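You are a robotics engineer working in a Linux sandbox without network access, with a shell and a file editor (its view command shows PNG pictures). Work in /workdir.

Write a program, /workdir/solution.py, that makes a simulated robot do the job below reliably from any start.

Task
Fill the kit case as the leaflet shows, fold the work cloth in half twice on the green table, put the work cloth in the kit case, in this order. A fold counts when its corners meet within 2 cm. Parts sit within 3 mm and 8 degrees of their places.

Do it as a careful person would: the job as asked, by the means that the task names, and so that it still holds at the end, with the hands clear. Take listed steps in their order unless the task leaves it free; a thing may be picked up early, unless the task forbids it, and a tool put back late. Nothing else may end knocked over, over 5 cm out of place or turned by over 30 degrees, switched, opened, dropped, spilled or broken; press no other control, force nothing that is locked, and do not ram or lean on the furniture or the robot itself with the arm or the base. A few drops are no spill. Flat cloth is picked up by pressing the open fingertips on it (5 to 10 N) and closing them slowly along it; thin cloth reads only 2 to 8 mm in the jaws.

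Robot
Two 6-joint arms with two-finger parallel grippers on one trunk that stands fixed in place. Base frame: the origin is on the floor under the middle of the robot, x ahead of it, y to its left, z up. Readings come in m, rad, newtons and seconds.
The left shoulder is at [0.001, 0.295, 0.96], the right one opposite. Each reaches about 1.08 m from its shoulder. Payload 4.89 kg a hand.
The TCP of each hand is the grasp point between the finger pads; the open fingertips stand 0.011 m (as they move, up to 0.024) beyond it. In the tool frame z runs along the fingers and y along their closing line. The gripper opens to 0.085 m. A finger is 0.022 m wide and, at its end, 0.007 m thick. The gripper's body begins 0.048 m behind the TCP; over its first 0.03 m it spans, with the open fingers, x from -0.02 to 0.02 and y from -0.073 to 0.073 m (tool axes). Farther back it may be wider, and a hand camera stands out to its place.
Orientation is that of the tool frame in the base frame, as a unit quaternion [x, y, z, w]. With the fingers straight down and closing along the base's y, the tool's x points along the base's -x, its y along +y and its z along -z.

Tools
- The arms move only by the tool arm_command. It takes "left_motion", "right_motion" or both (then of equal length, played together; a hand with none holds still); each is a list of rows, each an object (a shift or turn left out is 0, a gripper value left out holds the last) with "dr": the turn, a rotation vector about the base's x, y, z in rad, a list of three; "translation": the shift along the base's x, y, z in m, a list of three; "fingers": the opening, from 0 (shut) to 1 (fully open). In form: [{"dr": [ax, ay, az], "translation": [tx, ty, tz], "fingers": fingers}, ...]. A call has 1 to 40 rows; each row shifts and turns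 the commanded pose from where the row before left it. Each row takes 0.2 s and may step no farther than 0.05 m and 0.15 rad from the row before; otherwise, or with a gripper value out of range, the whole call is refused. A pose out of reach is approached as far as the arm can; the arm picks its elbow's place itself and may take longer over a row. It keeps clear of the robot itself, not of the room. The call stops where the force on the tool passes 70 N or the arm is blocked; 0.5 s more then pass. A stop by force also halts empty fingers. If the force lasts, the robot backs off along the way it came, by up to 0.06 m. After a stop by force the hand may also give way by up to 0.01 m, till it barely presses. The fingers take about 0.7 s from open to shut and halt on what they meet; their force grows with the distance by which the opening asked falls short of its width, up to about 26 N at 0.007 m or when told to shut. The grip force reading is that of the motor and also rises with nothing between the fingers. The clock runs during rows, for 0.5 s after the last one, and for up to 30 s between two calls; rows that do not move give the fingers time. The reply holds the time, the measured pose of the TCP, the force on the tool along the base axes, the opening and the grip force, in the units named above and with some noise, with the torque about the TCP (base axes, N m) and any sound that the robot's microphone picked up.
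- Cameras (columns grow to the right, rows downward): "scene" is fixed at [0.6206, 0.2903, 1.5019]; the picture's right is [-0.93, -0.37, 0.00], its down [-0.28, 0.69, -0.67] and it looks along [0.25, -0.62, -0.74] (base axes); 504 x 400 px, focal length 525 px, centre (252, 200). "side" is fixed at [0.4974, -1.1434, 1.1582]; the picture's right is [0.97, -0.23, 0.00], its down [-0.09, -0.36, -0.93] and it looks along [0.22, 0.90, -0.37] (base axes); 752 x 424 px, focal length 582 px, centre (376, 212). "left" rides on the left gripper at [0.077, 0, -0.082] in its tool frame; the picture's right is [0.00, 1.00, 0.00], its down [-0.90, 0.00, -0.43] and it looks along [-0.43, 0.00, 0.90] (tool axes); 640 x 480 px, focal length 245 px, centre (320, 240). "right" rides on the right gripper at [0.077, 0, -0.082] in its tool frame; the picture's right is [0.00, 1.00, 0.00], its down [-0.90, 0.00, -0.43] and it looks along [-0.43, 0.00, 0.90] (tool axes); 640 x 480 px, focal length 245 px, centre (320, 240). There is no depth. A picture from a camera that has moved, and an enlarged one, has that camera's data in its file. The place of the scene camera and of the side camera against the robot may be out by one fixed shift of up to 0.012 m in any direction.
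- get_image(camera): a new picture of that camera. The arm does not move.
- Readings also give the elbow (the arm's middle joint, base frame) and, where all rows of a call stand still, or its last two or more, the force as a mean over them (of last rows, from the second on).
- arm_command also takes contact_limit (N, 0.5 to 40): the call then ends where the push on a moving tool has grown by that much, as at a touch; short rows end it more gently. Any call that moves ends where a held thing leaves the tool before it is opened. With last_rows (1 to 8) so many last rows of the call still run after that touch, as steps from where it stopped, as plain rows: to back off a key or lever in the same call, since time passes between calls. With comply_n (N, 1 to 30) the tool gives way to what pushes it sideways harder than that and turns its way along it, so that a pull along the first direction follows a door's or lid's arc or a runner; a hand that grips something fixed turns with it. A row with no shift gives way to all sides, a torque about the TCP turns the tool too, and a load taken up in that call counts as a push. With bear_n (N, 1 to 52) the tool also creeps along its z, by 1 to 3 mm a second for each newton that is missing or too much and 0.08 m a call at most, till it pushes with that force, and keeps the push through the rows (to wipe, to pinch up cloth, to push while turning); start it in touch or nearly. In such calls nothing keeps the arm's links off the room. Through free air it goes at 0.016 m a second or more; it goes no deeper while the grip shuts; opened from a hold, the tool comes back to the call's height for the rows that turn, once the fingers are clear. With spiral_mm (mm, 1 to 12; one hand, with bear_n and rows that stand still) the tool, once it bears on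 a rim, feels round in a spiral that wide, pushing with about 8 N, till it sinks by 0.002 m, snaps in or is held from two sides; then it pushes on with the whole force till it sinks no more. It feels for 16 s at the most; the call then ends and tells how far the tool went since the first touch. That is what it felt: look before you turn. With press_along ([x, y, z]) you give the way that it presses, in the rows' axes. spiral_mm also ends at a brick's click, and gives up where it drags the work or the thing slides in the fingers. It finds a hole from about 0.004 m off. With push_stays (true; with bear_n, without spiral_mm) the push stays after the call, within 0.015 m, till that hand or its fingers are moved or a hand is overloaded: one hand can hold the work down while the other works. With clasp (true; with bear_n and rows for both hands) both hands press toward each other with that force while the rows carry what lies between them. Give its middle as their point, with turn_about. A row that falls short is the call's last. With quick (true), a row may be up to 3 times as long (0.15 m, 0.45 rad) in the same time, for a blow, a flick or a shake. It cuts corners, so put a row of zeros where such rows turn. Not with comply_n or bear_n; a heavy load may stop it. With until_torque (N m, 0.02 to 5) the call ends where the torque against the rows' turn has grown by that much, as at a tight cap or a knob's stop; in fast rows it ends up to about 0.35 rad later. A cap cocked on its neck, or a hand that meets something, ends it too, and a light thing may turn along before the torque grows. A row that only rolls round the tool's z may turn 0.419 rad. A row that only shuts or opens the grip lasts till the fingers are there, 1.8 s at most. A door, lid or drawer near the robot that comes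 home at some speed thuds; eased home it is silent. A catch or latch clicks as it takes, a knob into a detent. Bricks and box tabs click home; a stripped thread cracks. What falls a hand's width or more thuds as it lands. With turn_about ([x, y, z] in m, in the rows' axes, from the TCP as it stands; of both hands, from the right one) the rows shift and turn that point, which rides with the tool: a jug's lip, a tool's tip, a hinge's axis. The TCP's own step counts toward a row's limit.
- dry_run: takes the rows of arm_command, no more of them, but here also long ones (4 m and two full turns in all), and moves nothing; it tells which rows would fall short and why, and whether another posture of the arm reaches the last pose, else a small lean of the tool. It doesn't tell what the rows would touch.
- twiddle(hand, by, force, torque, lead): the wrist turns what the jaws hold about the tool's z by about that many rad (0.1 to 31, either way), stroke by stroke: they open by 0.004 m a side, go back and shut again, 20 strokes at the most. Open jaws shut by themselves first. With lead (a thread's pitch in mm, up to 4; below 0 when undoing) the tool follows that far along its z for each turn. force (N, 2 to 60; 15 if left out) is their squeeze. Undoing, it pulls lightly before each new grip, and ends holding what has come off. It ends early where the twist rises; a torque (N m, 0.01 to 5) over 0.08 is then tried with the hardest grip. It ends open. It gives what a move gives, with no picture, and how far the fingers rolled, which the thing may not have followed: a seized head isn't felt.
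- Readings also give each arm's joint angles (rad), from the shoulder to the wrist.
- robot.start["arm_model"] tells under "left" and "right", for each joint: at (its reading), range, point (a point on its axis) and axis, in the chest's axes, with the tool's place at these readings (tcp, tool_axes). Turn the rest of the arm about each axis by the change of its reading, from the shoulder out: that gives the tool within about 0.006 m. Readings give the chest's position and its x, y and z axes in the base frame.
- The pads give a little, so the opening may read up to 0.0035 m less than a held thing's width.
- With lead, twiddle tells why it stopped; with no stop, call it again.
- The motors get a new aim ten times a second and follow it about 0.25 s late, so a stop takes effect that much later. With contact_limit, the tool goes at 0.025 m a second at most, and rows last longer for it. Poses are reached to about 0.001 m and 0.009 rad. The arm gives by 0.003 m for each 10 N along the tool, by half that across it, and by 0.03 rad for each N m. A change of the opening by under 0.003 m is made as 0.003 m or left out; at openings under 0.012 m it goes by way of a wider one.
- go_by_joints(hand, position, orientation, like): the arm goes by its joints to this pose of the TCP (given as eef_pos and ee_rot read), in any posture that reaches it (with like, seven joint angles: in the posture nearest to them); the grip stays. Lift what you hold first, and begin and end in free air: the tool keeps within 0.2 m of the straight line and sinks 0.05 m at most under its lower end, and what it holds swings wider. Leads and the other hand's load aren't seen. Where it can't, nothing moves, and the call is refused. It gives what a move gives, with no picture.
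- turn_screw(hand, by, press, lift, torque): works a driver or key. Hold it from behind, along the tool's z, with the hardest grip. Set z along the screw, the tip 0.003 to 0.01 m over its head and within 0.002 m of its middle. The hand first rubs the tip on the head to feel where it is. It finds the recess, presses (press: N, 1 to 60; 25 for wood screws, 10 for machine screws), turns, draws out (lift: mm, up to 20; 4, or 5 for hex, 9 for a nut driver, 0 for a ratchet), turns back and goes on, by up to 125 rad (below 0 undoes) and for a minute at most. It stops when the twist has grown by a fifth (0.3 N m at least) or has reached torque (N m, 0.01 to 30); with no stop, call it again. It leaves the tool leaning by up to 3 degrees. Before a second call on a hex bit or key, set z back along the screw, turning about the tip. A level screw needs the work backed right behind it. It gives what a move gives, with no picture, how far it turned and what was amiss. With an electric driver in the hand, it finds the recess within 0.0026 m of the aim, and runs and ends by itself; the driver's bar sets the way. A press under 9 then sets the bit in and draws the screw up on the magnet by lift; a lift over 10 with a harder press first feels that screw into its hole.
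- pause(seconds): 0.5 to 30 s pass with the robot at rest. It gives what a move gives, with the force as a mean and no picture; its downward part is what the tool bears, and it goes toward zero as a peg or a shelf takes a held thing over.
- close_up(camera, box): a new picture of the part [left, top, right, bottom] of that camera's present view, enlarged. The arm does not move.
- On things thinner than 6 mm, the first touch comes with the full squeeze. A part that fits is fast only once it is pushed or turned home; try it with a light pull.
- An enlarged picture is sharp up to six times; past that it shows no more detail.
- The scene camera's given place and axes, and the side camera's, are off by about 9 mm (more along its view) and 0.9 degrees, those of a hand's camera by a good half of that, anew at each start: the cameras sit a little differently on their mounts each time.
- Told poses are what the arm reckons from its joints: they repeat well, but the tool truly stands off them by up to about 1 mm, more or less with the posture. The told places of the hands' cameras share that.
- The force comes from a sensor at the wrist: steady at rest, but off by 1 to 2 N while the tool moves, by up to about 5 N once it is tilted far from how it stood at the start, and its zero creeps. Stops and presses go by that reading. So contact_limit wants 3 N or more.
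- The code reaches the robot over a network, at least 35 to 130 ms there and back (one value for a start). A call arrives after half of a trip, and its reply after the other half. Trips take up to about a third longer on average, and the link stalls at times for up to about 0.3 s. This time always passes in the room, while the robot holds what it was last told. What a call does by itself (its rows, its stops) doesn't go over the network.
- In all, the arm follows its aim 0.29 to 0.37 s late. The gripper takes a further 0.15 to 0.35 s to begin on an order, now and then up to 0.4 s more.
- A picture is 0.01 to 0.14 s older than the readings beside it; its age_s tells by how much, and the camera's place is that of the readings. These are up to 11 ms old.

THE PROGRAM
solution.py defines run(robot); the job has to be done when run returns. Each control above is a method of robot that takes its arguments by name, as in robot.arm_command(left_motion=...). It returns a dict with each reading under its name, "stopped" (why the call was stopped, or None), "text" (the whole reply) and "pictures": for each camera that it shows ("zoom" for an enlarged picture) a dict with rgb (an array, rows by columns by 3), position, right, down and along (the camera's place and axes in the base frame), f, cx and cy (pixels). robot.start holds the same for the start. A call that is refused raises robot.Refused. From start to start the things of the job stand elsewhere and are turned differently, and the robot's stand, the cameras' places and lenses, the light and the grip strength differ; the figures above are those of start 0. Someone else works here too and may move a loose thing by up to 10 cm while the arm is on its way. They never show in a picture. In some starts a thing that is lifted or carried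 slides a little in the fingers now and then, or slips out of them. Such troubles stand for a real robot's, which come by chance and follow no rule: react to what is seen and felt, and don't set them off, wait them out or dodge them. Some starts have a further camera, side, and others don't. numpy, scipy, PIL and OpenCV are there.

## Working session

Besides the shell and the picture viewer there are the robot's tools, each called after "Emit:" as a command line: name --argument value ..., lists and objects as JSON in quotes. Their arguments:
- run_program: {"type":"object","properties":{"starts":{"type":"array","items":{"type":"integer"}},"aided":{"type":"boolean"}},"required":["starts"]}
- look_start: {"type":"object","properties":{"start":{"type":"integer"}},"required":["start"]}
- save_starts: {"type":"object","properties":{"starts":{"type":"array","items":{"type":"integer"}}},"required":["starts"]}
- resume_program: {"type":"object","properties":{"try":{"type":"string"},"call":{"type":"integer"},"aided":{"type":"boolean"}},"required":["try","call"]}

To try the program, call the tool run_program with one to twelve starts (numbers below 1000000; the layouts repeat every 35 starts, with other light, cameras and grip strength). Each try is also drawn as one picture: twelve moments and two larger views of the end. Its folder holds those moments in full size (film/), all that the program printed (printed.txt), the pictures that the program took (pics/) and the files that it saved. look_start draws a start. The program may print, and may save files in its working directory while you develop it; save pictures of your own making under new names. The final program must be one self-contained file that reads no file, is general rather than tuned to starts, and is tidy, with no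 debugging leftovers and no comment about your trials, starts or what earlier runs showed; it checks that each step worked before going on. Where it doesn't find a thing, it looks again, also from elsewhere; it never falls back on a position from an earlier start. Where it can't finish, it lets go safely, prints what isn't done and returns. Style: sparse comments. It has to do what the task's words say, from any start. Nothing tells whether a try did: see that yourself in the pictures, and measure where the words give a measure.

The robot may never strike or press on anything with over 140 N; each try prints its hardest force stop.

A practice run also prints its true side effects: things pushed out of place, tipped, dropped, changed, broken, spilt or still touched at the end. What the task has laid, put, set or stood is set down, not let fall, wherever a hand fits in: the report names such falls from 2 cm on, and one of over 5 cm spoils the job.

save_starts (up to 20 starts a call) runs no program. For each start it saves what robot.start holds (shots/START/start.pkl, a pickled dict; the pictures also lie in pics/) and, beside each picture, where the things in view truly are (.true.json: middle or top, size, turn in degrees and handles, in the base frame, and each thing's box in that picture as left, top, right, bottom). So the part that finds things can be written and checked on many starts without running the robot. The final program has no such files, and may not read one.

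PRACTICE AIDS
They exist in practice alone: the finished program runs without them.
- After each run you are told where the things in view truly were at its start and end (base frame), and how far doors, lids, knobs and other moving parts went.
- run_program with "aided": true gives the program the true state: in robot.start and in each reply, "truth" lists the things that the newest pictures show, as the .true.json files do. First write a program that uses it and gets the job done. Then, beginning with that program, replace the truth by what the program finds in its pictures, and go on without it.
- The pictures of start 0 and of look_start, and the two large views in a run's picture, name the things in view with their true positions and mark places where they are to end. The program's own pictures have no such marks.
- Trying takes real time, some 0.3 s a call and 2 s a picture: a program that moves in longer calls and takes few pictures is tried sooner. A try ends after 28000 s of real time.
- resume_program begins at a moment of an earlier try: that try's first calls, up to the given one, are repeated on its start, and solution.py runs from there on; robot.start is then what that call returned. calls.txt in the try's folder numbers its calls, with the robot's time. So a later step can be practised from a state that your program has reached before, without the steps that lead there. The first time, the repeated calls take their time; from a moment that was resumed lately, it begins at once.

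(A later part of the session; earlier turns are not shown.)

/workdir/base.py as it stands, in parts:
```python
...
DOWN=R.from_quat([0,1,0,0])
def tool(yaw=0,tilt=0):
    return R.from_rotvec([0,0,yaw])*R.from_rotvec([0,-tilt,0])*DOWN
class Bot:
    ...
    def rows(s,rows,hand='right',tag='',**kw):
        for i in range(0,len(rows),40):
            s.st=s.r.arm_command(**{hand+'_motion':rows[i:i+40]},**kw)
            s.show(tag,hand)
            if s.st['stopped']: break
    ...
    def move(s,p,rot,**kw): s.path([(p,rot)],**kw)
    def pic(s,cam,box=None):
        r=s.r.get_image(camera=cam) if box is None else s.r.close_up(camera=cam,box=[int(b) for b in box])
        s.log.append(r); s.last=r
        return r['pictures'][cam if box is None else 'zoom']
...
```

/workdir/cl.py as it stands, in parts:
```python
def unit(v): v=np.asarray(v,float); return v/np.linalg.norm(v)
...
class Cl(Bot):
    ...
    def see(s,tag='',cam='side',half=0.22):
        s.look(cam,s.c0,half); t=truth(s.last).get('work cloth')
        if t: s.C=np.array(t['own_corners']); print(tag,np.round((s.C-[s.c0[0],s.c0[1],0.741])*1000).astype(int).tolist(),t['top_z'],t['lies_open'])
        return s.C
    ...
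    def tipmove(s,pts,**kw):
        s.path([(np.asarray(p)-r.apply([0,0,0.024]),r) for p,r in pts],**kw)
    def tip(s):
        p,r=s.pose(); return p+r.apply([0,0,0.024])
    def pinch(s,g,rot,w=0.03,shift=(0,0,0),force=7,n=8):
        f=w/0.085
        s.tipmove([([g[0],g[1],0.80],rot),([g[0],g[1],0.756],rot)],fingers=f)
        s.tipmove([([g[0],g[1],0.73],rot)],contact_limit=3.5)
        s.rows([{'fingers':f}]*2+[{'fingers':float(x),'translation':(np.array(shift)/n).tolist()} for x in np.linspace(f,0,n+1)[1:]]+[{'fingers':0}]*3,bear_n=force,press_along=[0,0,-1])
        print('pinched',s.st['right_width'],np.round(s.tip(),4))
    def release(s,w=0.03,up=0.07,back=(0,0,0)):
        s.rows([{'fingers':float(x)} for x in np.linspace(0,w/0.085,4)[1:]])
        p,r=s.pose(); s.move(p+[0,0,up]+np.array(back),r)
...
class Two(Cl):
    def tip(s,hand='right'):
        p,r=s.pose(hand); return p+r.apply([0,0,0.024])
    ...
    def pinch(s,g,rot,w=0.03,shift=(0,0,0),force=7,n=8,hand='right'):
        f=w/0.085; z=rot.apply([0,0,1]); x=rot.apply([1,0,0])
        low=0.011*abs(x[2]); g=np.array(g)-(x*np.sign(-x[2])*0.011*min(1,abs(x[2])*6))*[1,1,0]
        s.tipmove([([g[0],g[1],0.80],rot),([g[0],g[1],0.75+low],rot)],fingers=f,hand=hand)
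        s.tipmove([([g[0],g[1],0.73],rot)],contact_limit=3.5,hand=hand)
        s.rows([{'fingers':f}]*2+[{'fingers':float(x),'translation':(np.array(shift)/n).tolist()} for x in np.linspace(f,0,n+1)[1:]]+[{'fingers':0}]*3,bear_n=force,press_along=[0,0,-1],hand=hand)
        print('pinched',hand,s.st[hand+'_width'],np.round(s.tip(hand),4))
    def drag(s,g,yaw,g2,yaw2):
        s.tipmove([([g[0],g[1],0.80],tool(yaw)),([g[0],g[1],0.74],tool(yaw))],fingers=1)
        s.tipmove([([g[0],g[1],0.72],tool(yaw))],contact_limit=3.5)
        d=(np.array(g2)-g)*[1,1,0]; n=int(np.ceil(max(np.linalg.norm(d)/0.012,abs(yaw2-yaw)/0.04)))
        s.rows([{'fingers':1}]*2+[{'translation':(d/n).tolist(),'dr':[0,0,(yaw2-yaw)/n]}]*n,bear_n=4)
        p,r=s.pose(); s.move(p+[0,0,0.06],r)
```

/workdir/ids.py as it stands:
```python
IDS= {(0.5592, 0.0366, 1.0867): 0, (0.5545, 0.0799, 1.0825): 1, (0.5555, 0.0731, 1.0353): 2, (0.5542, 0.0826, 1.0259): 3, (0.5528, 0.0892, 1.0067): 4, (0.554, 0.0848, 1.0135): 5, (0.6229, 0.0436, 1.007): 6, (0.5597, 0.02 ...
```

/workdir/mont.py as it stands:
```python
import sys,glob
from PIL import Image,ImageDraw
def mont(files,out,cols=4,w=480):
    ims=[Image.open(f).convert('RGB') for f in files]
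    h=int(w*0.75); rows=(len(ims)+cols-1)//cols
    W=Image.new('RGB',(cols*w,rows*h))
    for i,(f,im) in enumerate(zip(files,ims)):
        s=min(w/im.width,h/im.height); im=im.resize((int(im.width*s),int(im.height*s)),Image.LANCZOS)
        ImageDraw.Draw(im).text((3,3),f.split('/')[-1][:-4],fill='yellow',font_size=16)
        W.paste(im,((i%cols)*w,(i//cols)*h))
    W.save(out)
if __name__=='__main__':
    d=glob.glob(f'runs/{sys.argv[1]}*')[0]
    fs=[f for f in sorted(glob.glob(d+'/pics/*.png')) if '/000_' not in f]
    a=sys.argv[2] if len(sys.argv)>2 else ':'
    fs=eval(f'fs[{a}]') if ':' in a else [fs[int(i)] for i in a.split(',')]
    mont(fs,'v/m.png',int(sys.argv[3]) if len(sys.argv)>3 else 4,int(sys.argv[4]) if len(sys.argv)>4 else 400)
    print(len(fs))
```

View /workdir/v/m.png

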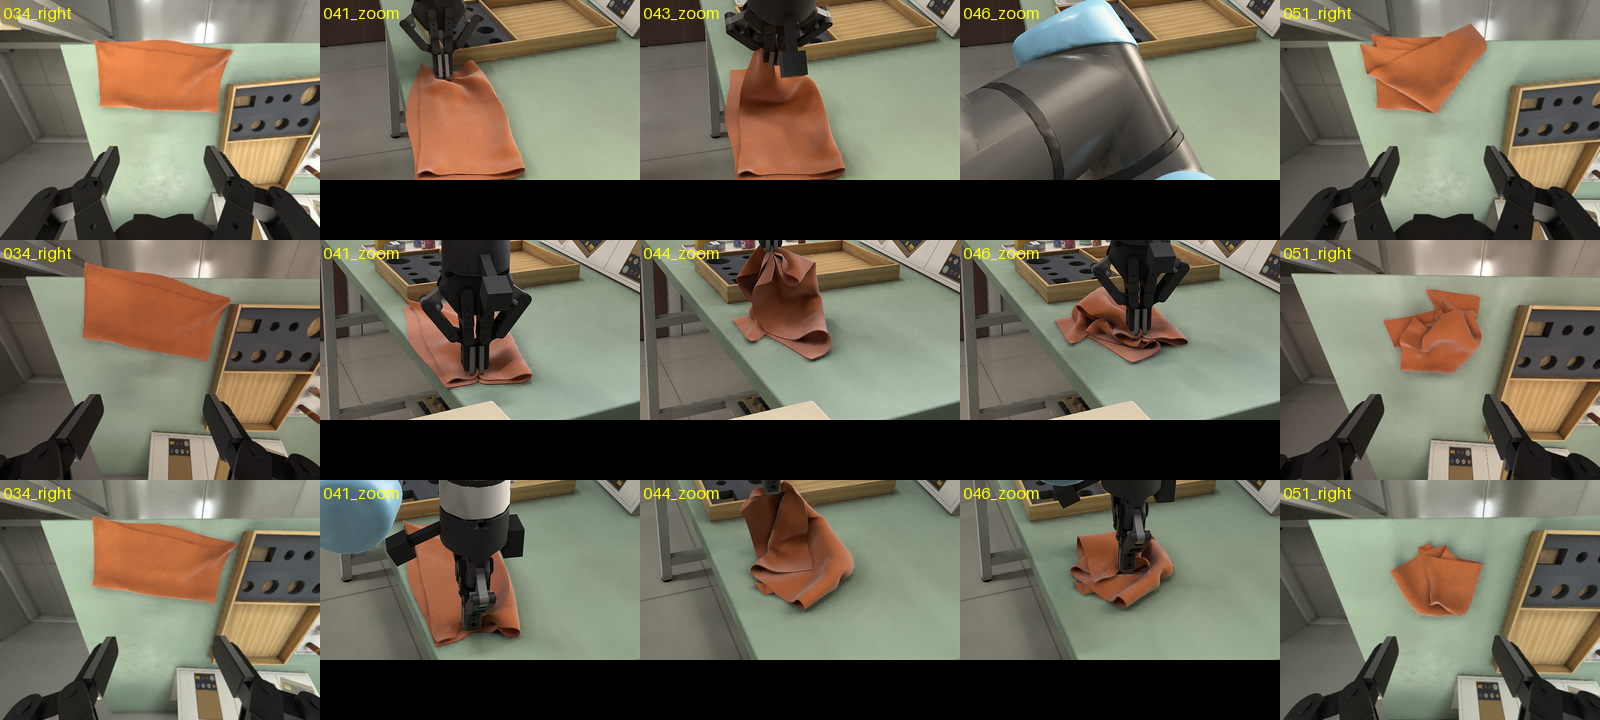

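```bash
cd /workdir; sed -n 24,34p runs/008_start4/calls.txt; cat > e6.py <<'E'
class Res(Two):
    def __init__(s,robot):
        Bot.__init__(s,robot); s.cams={}; s.c0=np.array([0.68,-0.41,0.741]); s.n=-1; s.see('start')
def run(robot):
    b=Res(robot)
    C=b.C.copy(); A=(C[0]+C[3])/2; B=(C[1]+C[2])/2; v=unit((B-A)*[1,1,0]); u=np.array([-v[1],v[0],0])
    b.drag((A+B)/2+u*0.10,np.arctan2(u[1],u[0]),(A+B)/2+u*0.10+[0.06,-0.03,0],0); b.see('drag')
    for w,dist,dirn,force,tilt in((0.028,0.028,'perp',7,0),(0.045,0.035,'perp',7,0),(0.045,0.035,'perp',7,40),(0.04,0.025,'v',7,0),(0.04,0.02,'diag',7,0)):
        C=b.C.copy(); A=(C[0]+C[3])/2; B=(C[1]+C[2])/2; v=unit((B-A)*[1,1,0]); u=np.array([-v[1],v[0],0])
        inn=unit(u-v); g=B+inn*dist
        rot={'perp':tool(np.arctan2(inn[1],inn[0]),np.radians(tilt)),'v':b.rot(v),'diag':b.rot(inn)}[dirn]
        print('---',w,dist,dirn,force,tilt)
        b.pinch(g,rot,w,force=force); p=b.tip()
        b.tipmove([(p+[0,0,0.06]+inn*0.01,rot)]); b.see('up',half=0.13); print(b.st['right_width'])
        b.pic('right',[200,180,440,360])
        b.tipmove([(p+[0,0,0.006],rot)]); b.release(w=w+0.01); b.see('down')
E
cat base.py ids.py cl.py e6.py > solution.py
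```

```text
24 46.8 s arm_command
25 49.0 s arm_command
26 52.7 s arm_command
27 52.8 s get_image
28 53.0 s close_up
29 55.0 s arm_command
30 56.4 s arm_command
31 66.1 s arm_command
32 66.2 s close_up
33 73.0 s arm_command
34 73.2 s close_up
```

Emit:
resume_program --try "008_start4" --call 27 --aided true

```text
start 4: the program ran to its end; ended at 142 s after 57 calls; force stops 0; side effects: none; picture: runs/009_start4/film.png
truly, at the start (base frame, m): kit case middle [0.748, -0.143, 0.755], turned -92.0 degrees; amber bead tube middle [0.801, 0.017, 0.772], turned -90.0 degrees; rose kit spool middle [0.737, 0.017, 0.766], turned -90.0 degrees; mint kit spool middle [0.801, 0.083, 0.766], turned -90.0 degrees; blue bead tube middle [0.737, 0.083, 0.772], turned -90.0 degrees; clasp tin middle [0.665, 0.018, 0.759], turned -90.0 degrees; needle case middle [0.859, 0.017, 0.77], turned -90.0 degrees; glue stick middle [0.859, 0.083, 0.775], turned -90.0 degrees; wax block middle [0.665, 0.085, 0.76], turned 0.0 degrees; work cloth middle [0.775, -0.455, 0.741], its own corners [[0.651, -0.31, 0.741], [0.631, -0.569, 0.741], [0.892, -0.593, 0.741], [0.913, -0.334, 0.741]], 100% lying open; green table top [0.9, 0.005, 0.74], turned -90.0 degrees; kit case top [0.812, -0.145, 0.746], turned -92.0 degrees; goods tray middle [0.755, 0.05, 0.746], turned -90.0 degrees; calculator middle [0.45, -0.73, 0.81], turned 174.0 degrees; teal t-shirt middle [0.757, 0.367, 0.762], its own corners (two of the hem, then the upper outer ends) [[0.706, 0.36, 0.745], [0.725, 0.369, 0.742], [0.795, 0.31, 0.741], [0.673, 0.445, 0.741]], the middle of its top edge [0.805, 0.411, 0.742], 23% lying open
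truly, at the end (base frame, m): kit case middle [0.748, -0.143, 0.755], turned -92.0 degrees; amber bead tube middle [0.801, 0.017, 0.772], turned -90.0 degrees; rose kit spool middle [0.737, 0.017, 0.766], turned -90.0 degrees; mint kit spool middle [0.801, 0.083, 0.766], turned -90.0 degrees; blue bead tube middle [0.737, 0.083, 0.772], turned -90.0 degrees; clasp tin middle [0.665, 0.018, 0.759], turned -90.0 degrees; needle case middle [0.859, 0.017, 0.77], turned -90.0 degrees; glue stick middle [0.859, 0.083, 0.775], turned -90.0 degrees; wax block middle [0.665, 0.085, 0.76], turned 0.0 degrees; work cloth middle [0.699, -0.484, 0.744], its own corners [[0.618, -0.374, 0.751], [0.685, -0.592, 0.75], [0.657, -0.606, 0.742], [0.618, -0.37, 0.741]], 47% lying open; green table top [0.9, 0.005, 0.74], turned -90.0 degrees; kit case top [0.812, -0.145, 0.746], turned -92.0 degrees; calculator middle [0.45, -0.73, 0.81], turned 174.0 degrees; rubber stamp middle [0.48, -0.85, 0.839], turned -172.0 degrees; order card middle [0.27, -0.72, 0.8], turned 176.0 degrees; teal t-shirt middle [0.757, 0.367, 0.762], its own corners (two of the hem, then the upper outer ends) [[0.706, 0.36, 0.745], [0.725, 0.369, 0.742], [0.795, 0.31, 0.741], [0.673, 0.445, 0.741]], the middle of its top edge [0.805, 0.411, 0.742], 23% lying open
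start [[-75, 160, 14], [-118, -86, 7], [-119, -95, 0], [-76, 161, 0]] 0.755 0.53
drag [[-35, 117, 14], [-40, -133, 7], [-40, -143, 0], [-39, 117, 0]] 0.755 0.54
--- 0.028 0.028 perp 7 0
pinched right 0.0024 [ 0.6604 -0.5281  0.7425]
up [[-44, 103, 9], [-30, -126, 68], [-40, -146, 6], [-43, 107, 0]] 0.809 0.5
0.002
down [[-44, 104, 9], [-31, -145, 9], [-40, -147, 5], [-43, 107, 0]] 0.755 0.52
--- 0.045 0.035 perp 7 0
pinched right 0.0032 [ 0.6692 -0.5306  0.7426]
up [[-53, 80, 9], [-23, -129, 79], [-37, -131, 69], [-52, 84, 0]] 0.821 0.42
0.0032
down [[-52, 82, 10], [-16, -160, 18], [-33, -162, 8], [-51, 86, 0]] 0.765 0.51
--- 0.045 0.035 perp 7 40
pinched right 0.0036 [ 0.6833 -0.5383  0.749 ]
up [[-56, 63, 10], [-12, -143, 75], [-24, -143, 79], [-55, 66, 0]] 0.823 0.42
0.0036
down [[-55, 65, 10], [-7, -169, 26], [-26, -174, 7], [-55, 68, 0]] 0.772 0.46
--- 0.04 0.025 v 7 0
pinched right 0.0071 [ 0.6786 -0.5615  0.7437]
up [[-56, 55, 9], [0, -146, 89], [-23, -186, 8], [-56, 58, 0]] 0.83 0.46
0.0068
down [[-56, 55, 9], [-4, -180, 30], [-24, -187, 8], [-56, 59, 0]] 0.773 0.47
--- 0.04 0.02 diag 7 0
pinched right 0.0068 [ 0.6778 -0.5769  0.7439]
up [[-62, 36, 10], [12, -167, 68], [-13, -166, 53], [-61, 39, 0]] 0.821 0.44
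0.0068
down [[-62, 36, 10], [5, -182, 9], [-23, -196, 1], [-62, 40, 0]] 0.77 0.47
```

```bash
cd /workdir; ls runs | tail -1; ls runs/009*/pics | grep png | tr '\n' ' '; python3 mont.py 009 -15: 6 266
```

```text
009_start4
035_right.png 036_side.png 037_zoom.png 044_zoom.png 050_zoom.png 051_zoom.png 056_zoom.png 062_zoom.png 063_zoom.png 068_zoom.png 074_zoom.png 075_zoom.png 080_zoom.png 086_zoom.png 087_zoom.png 091_zoom.png 098_zoom.png 099_zoom.png 103_zoom.png 15
```

View /workdir/v/m.png

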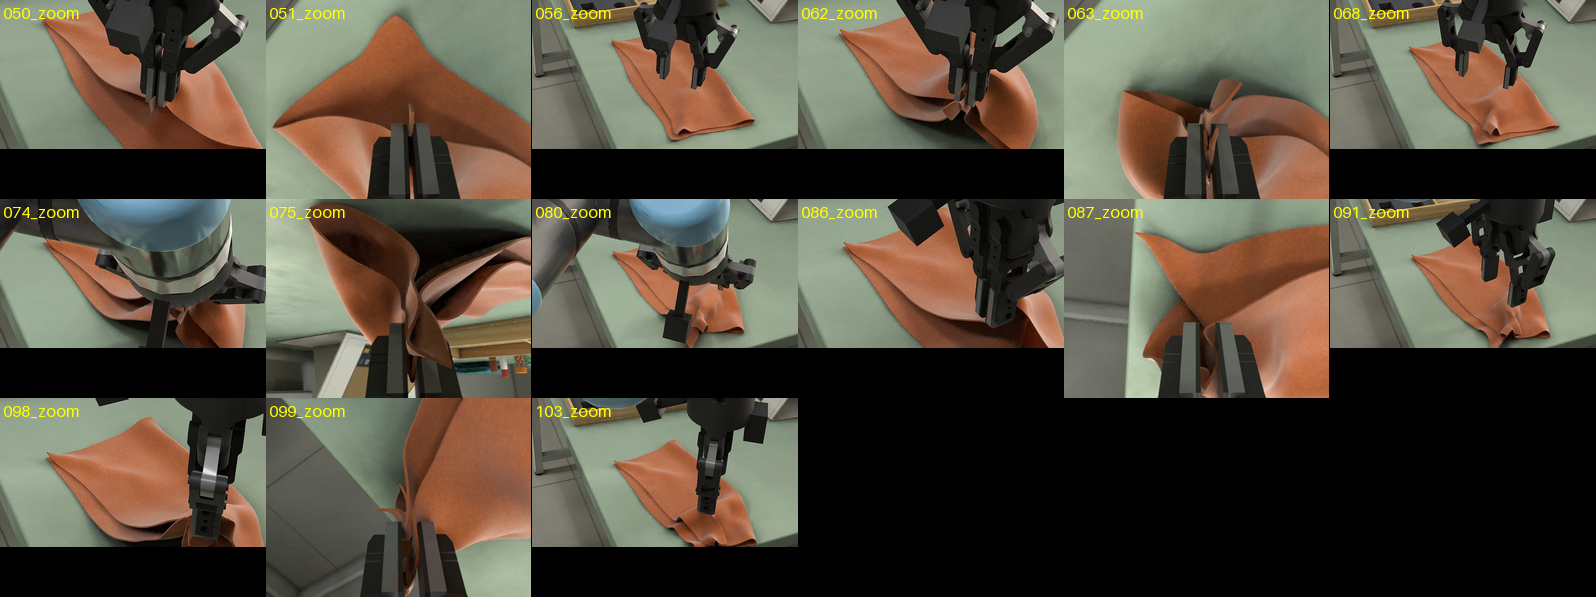

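```bash
cd /workdir; cat > e7.py <<'E'
class Res(Two):
    def __init__(s,robot):
        Bot.__init__(s,robot); s.cams={}; s.c0=np.array([0.68,-0.41,0.741]); s.n=-1; s.see('start')
def face(th,yaw=0): return R.from_rotvec([0,0,yaw])*R.from_rotvec([0,-np.radians(th),0])*tool(np.pi/2)
def run(robot):
    b=Res(robot); edge=0.57; Z=0.741
    C=b.C.copy(); A=(C[0]+C[3])/2; B=(C[1]+C[2])/2; v=unit((B-A)*[1,1,0]); u=np.array([-v[1],v[0],0]); yaw=np.arctan2(u[1],u[0])
    yc=-0.42
    b.drag((A+B)/2+u*0.075,yaw,np.array([edge+0.13-0.028,yc-0.01,Z]),-np.pi/2); C=b.see('drag',half=0.25)
    B=(C[1]+C[2])/2; y=B[1]-0.055
    b.tipmove([([edge-0.06,y,0.86],face(20)),([edge-0.06,y,Z+0.01],face(60))],fingers=0.8,tag='pre')
    b.tipmove([([edge-0.003,y,Z+0.008],face(60))],step=0.015,tag='in'); b.see('in',half=0.3); b.pic('right')
    b.rows([{'fingers':x} for x in(0.6,0.4,0.25,0.1,0,0,0)],tag='shut'); b.pic('right')
    def go(pts,**kw): b.tipmove([([edge+x,y,Z+z],face(t)) for x,z,t in pts],**kw)
    go([(0.01,0.05,45),(0.0,0.15,15),(-0.04,0.22,0),(-0.07,0.22,0),(-0.06,0.20,0)],step=0.025,tag='hang'); b.see('hang',half=0.35); b.pic('right')
    go([(0.02,0.21,0),(0.10,0.19,0),(0.14,0.15,0),(0.155,0.11,0)],step=0.015,tag='peak'); C=b.see('peak'); b.pic('right')
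    A=(C[0]+C[3])/2; y=A[1]-0.055; x0=A[0]-edge+0.022
    go([(x0+0.07,0.08,25),(x0+0.025,0.04,45),(x0,0.016,55)],step=0.012,tag='down'); b.see('down'); b.pic('right')
    b.rows([{'fingers':x} for x in(0.1,0.15,0.15,0.15)])
    go([(x0-0.04,0.035,55),(x0-0.05,0.15,10)],step=0.015); b.see('rel')
    b.move([0.68,y,0.9],DOWN,fingers=1); b.pic('right',[170,100,470,325]); b.see('fold2')
E
cat base.py ids.py cl.py e7.py > solution.py
```

```text
(no output)
```

Emit:
resume_program --try "008_start4" --call 27 --aided true

```text
start 4: the program ran to its end; ended at 84 s after 28 calls; force stops 0; side effects: none; picture: runs/010_start4/film.png
truly, at the start (base frame, m): kit case middle [0.748, -0.143, 0.755], turned -92.0 degrees; amber bead tube middle [0.801, 0.017, 0.772], turned -90.0 degrees; rose kit spool middle [0.737, 0.017, 0.766], turned -90.0 degrees; mint kit spool middle [0.801, 0.083, 0.766], turned -90.0 degrees; blue bead tube middle [0.737, 0.083, 0.772], turned -90.0 degrees; clasp tin middle [0.665, 0.018, 0.759], turned -90.0 degrees; needle case middle [0.859, 0.017, 0.77], turned -90.0 degrees; glue stick middle [0.859, 0.083, 0.775], turned -90.0 degrees; wax block middle [0.665, 0.085, 0.76], turned 0.0 degrees; work cloth middle [0.775, -0.455, 0.741], its own corners [[0.651, -0.31, 0.741], [0.631, -0.569, 0.741], [0.892, -0.593, 0.741], [0.913, -0.334, 0.741]], 100% lying open; green table top [0.9, 0.005, 0.74], turned -90.0 degrees; kit case top [0.812, -0.145, 0.746], turned -92.0 degrees; goods tray middle [0.755, 0.05, 0.746], turned -90.0 degrees; calculator middle [0.45, -0.73, 0.81], turned 174.0 degrees; teal t-shirt middle [0.757, 0.367, 0.762], its own corners (two of the hem, then the upper outer ends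) [[0.706, 0.36, 0.745], [0.725, 0.369, 0.742], [0.795, 0.31, 0.741], [0.673, 0.445, 0.741]], the middle of its top edge [0.805, 0.411, 0.742], 23% lying open
truly, at the end (base frame, m): kit case middle [0.748, -0.143, 0.755], turned -92.0 degrees; amber bead tube middle [0.801, 0.017, 0.772], turned -90.0 degrees; rose kit spool middle [0.737, 0.017, 0.766], turned -90.0 degrees; mint kit spool middle [0.801, 0.083, 0.766], turned -90.0 degrees; blue bead tube middle [0.737, 0.083, 0.772], turned -90.0 degrees; clasp tin middle [0.665, 0.018, 0.759], turned -90.0 degrees; needle case middle [0.859, 0.017, 0.77], turned -90.0 degrees; glue stick middle [0.859, 0.083, 0.775], turned -90.0 degrees; wax block middle [0.665, 0.085, 0.76], turned 0.0 degrees; work cloth middle [0.67, -0.42, 0.742], its own corners [[0.799, -0.357, 0.755], [0.547, -0.358, 0.746], [0.546, -0.359, 0.722], [0.799, -0.354, 0.741]], 51% lying open; green table top [0.9, 0.005, 0.74], turned -90.0 degrees; kit case top [0.812, -0.145, 0.746], turned -92.0 degrees; calculator middle [0.45, -0.73, 0.81], turned 174.0 degrees; order card middle [0.27, -0.72, 0.8], turned 176.0 degrees; teal t-shirt middle [0.757, 0.367, 0.762], its own corners (two of the hem, then the upper outer ends) [[0.706, 0.36, 0.745], [0.725, 0.369, 0.742], [0.795, 0.31, 0.741], [0.673, 0.445, 0.741]], the middle of its top edge [0.805, 0.411, 0.742], 23% lying open; goods tray middle [0.755, 0.05, 0.746], turned -90.0 degrees
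start [[-75, 160, 14], [-118, -86, 7], [-119, -95, 0], [-76, 161, 0]] 0.755 0.53
drag [[119, 53, 14], [-133, 52, 5], [-134, 51, -19], [119, 56, 0]] 0.755 0.51
pre t 70.1 [0.5684, -0.4224, 0.8542] [0.98, -0.144, 0.1, -0.099] F [1.0, 1.1, -0.1] w 0.068 0.1 
in t 71.0 [0.5676, -0.4235, 0.8535] [0.978, -0.147, 0.102, -0.105] F [0.7, 1.1, 0.1] w 0.068 0.0 
in [[119, 53, 14], [-133, 52, 5], [-134, 51, -19], [119, 56, 0]] 0.755 0.51
shut t 74.7 [0.5676, -0.4234, 0.8536] [0.978, -0.147, 0.102, -0.105] F [0.7, 1.2, 0.0] w 0.0 28.7 
hang t 76.0 [0.5673, -0.4248, 0.8528] [0.977, -0.151, 0.106, -0.106] F [0.5, 1.1, 0.1] w 0.0 28.1 
hang [[119, 53, 14], [-133, 52, 5], [-134, 51, -19], [119, 56, 0]] 0.755 0.51
peak t 77.3 [0.567, -0.4249, 0.8539] [0.977, -0.152, 0.104, -0.11] F [0.8, 1.0, 0.4] w 0.0 28.6 
peak [[119, 53, 14], [-133, 52, 5], [-134, 51, -19], [119, 56, 0]] 0.755 0.51
down t 78.5 [0.5677, -0.4256, 0.8537] [0.977, -0.152, 0.104, -0.11] F [0.8, 1.3, 0.3] w 0.0 27.9 
down [[119, 53, 14], [-133, 52, 5], [-134, 51, -19], [119, 56, 0]] 0.755 0.51
rel [[119, 53, 14], [-133, 52, 5], [-134, 51, -19], [119, 56, 0]] 0.755 0.51
fold2 [[119, 53, 14], [-133, 52, 5], [-134, 51, -19], [119, 56, 0]] 0.755 0.51
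```

```bash
cd /workdir; python3 mont.py 010 -12: 4 400
```

```text
12
```

View /workdir/v/m.png

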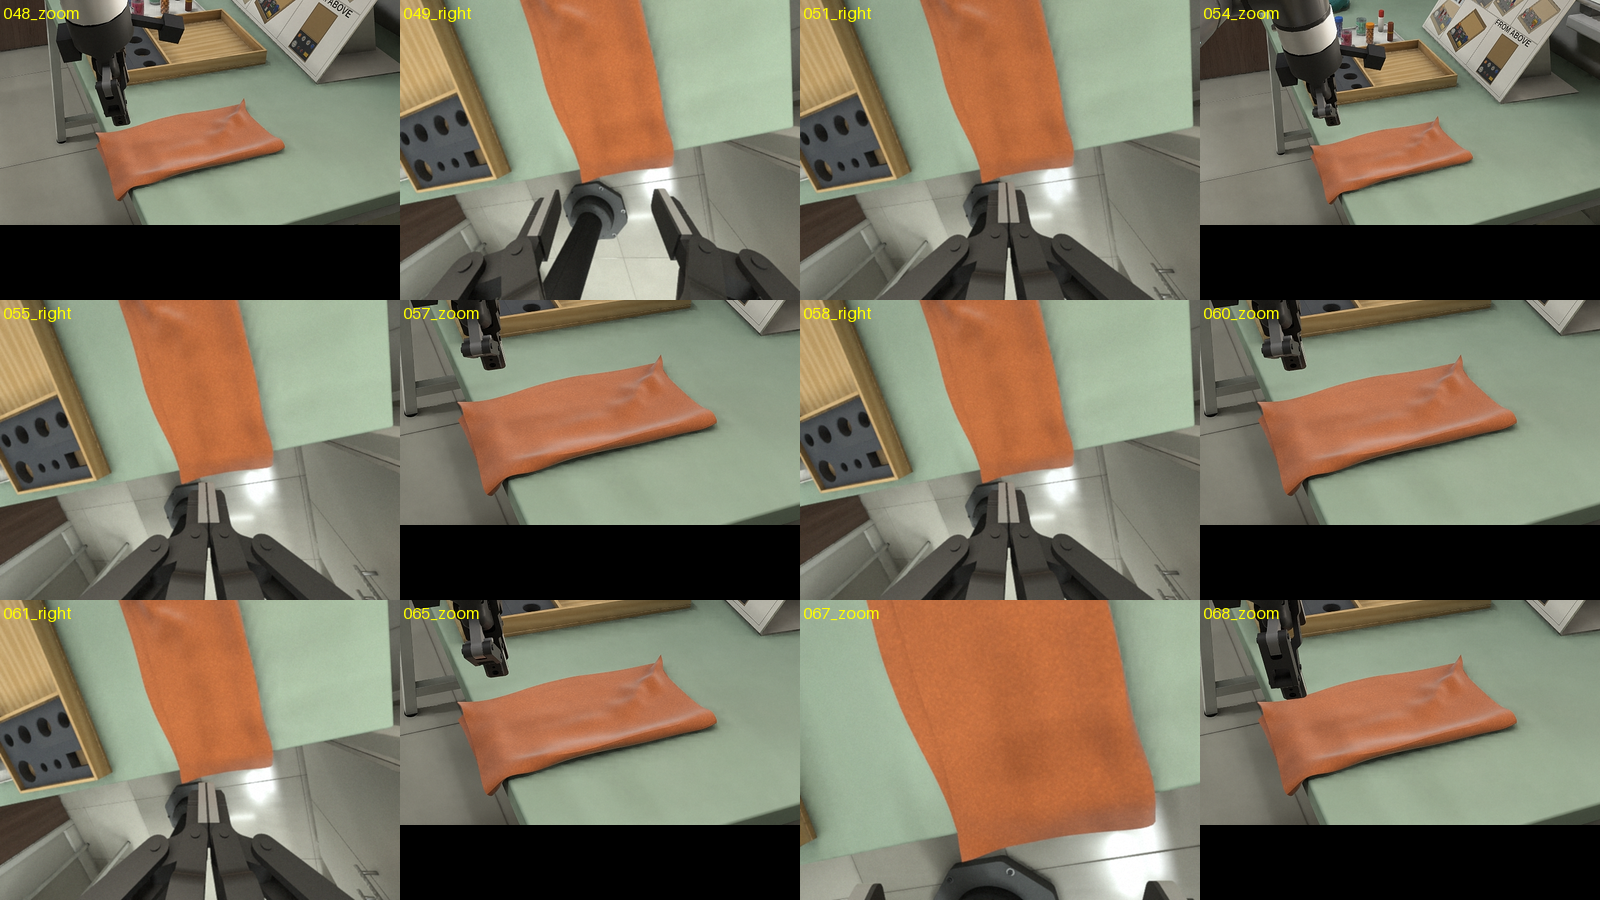

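```bash
cd /workdir; sed -i 's|b.drag((A+B)/2+u\*0.075,yaw,np.array(\[edge+0.13-0.028,yc-0.01,Z\]),-np.pi/2); C=b.see(.drag.,half=0.25)|b.drag((A+B)/2+u*0.075,yaw,np.array([edge+0.13-0.028,yc-0.01,Z]),-np.pi/2); b.move([0.6,yc,0.9],DOWN); C=b.see("drag",half=0.25)|' e7.py; grep -n 'b.drag' e7.py; cat base.py ids.py cl.py e7.py > solution.py
```

```text
9:    b.drag((A+B)/2+u*0.075,yaw,np.array([edge+0.13-0.028,yc-0.01,Z]),-np.pi/2); b.move([0.6,yc,0.9],DOWN); C=b.see("drag",half=0.25)
```

Emit:
resume_program --try "008_start4" --call 27 --aided true

```text
start 4: the program ran to its end; ended at 103 s after 29 calls; force stops 0; side effects: none; picture: runs/011_start4/film.png
truly, at the start (base frame, m): kit case middle [0.748, -0.143, 0.755], turned -92.0 degrees; amber bead tube middle [0.801, 0.017, 0.772], turned -90.0 degrees; rose kit spool middle [0.737, 0.017, 0.766], turned -90.0 degrees; mint kit spool middle [0.801, 0.083, 0.766], turned -90.0 degrees; blue bead tube middle [0.737, 0.083, 0.772], turned -90.0 degrees; clasp tin middle [0.665, 0.018, 0.759], turned -90.0 degrees; needle case middle [0.859, 0.017, 0.77], turned -90.0 degrees; glue stick middle [0.859, 0.083, 0.775], turned -90.0 degrees; wax block middle [0.665, 0.085, 0.76], turned 0.0 degrees; work cloth middle [0.775, -0.455, 0.741], its own corners [[0.651, -0.31, 0.741], [0.631, -0.569, 0.741], [0.892, -0.593, 0.741], [0.913, -0.334, 0.741]], 100% lying open; green table top [0.9, 0.005, 0.74], turned -90.0 degrees; kit case top [0.812, -0.145, 0.746], turned -92.0 degrees; goods tray middle [0.755, 0.05, 0.746], turned -90.0 degrees; calculator middle [0.45, -0.73, 0.81], turned 174.0 degrees; teal t-shirt middle [0.757, 0.367, 0.762], its own corners (two of the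 hem, then the upper outer ends) [[0.706, 0.36, 0.745], [0.725, 0.369, 0.742], [0.795, 0.31, 0.741], [0.673, 0.445, 0.741]], the middle of its top edge [0.805, 0.411, 0.742], 23% lying open
truly, at the end (base frame, m): kit case middle [0.748, -0.143, 0.755], turned -92.0 degrees; amber bead tube middle [0.801, 0.017, 0.772], turned -90.0 degrees; rose kit spool middle [0.737, 0.017, 0.766], turned -90.0 degrees; mint kit spool middle [0.801, 0.083, 0.766], turned -90.0 degrees; blue bead tube middle [0.737, 0.083, 0.772], turned -90.0 degrees; clasp tin middle [0.665, 0.018, 0.759], turned -90.0 degrees; needle case middle [0.859, 0.017, 0.77], turned -90.0 degrees; glue stick middle [0.859, 0.083, 0.775], turned -90.0 degrees; wax block middle [0.665, 0.085, 0.76], turned 0.0 degrees; work cloth middle [0.67, -0.42, 0.742], its own corners [[0.799, -0.357, 0.755], [0.547, -0.358, 0.746], [0.546, -0.359, 0.722], [0.799, -0.354, 0.741]], 51% lying open; green table top [0.9, 0.005, 0.74], turned -90.0 degrees; kit case top [0.812, -0.145, 0.746], turned -92.0 degrees; calculator middle [0.45, -0.73, 0.81], turned 174.0 degrees; teal t-shirt middle [0.757, 0.367, 0.762], its own corners (two of the hem, then the upper outer ends) [[0.706, 0.36, 0.745], [0.725, 0.369, 0.742], [0.795, 0.31, 0.741], [0.673, 0.445, 0.741]], the middle of its top edge [0.805, 0.411, 0.742], 23% lying open; goods tray middle [0.755, 0.05, 0.746], turned -90.0 degrees
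start [[-75, 160, 14], [-118, -86, 7], [-119, -95, 0], [-76, 161, 0]] 0.755 0.53
drag [[119, 53, 14], [-133, 52, 5], [-134, 51, -19], [119, 56, 0]] 0.755 0.51
pre t 73.8 [0.4934, -0.4137, 0.8018] [-0.648, 0.65, -0.282, 0.28] F [-2.5, 2.6, 2.5] w 0.068 0.0 
in t 74.8 [0.4957, -0.4139, 0.7998] [-0.646, 0.649, -0.284, 0.284] F [-2.3, 2.5, 2.3] w 0.068 0.0 
in [[119, 53, 14], [-133, 52, 5], [-134, 51, -19], [119, 56, 0]] 0.755 0.51
shut t 78.3 [0.4957, -0.4138, 0.7998] [-0.646, 0.649, -0.284, 0.284] F [-2.5, 2.5, 2.2] w 0.0 27.6 
hang t 82.2 [0.5094, -0.4136, 0.9649] [0.708, -0.706, 0.001, 0.001] F [0.6, 0.0, 0.3] w 0.0 28.6 
hang [[119, 53, 14], [-133, 52, 5], [-134, 51, -19], [119, 56, 0]] 0.755 0.51
peak t 87.1 [0.7256, -0.4134, 0.8752] [-0.705, 0.709, -0.002, 0.002] F [0.3, 0.4, -0.1] w 0.0 28.3 
peak [[119, 53, 14], [-133, 52, 5], [-134, 51, -19], [119, 56, 0]] 0.755 0.51
down t 93.0 [0.8019, -0.4109, 0.7718] [0.629, -0.628, 0.326, -0.322] F [-2.5, 2.7, 2.3] w 0.0 28.1 
down [[119, 53, 14], [-133, 52, 5], [-134, 51, -19], [119, 56, 0]] 0.755 0.51
rel [[119, 53, 14], [-133, 52, 5], [-134, 51, -19], [119, 56, 0]] 0.755 0.51
fold2 [[119, 53, 14], [-133, 52, 5], [-134, 51, -19], [119, 56, 0]] 0.755 0.51
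```

```bash
cd /workdir; python3 mont.py 011 -12: 4 400
```

```text
12
```

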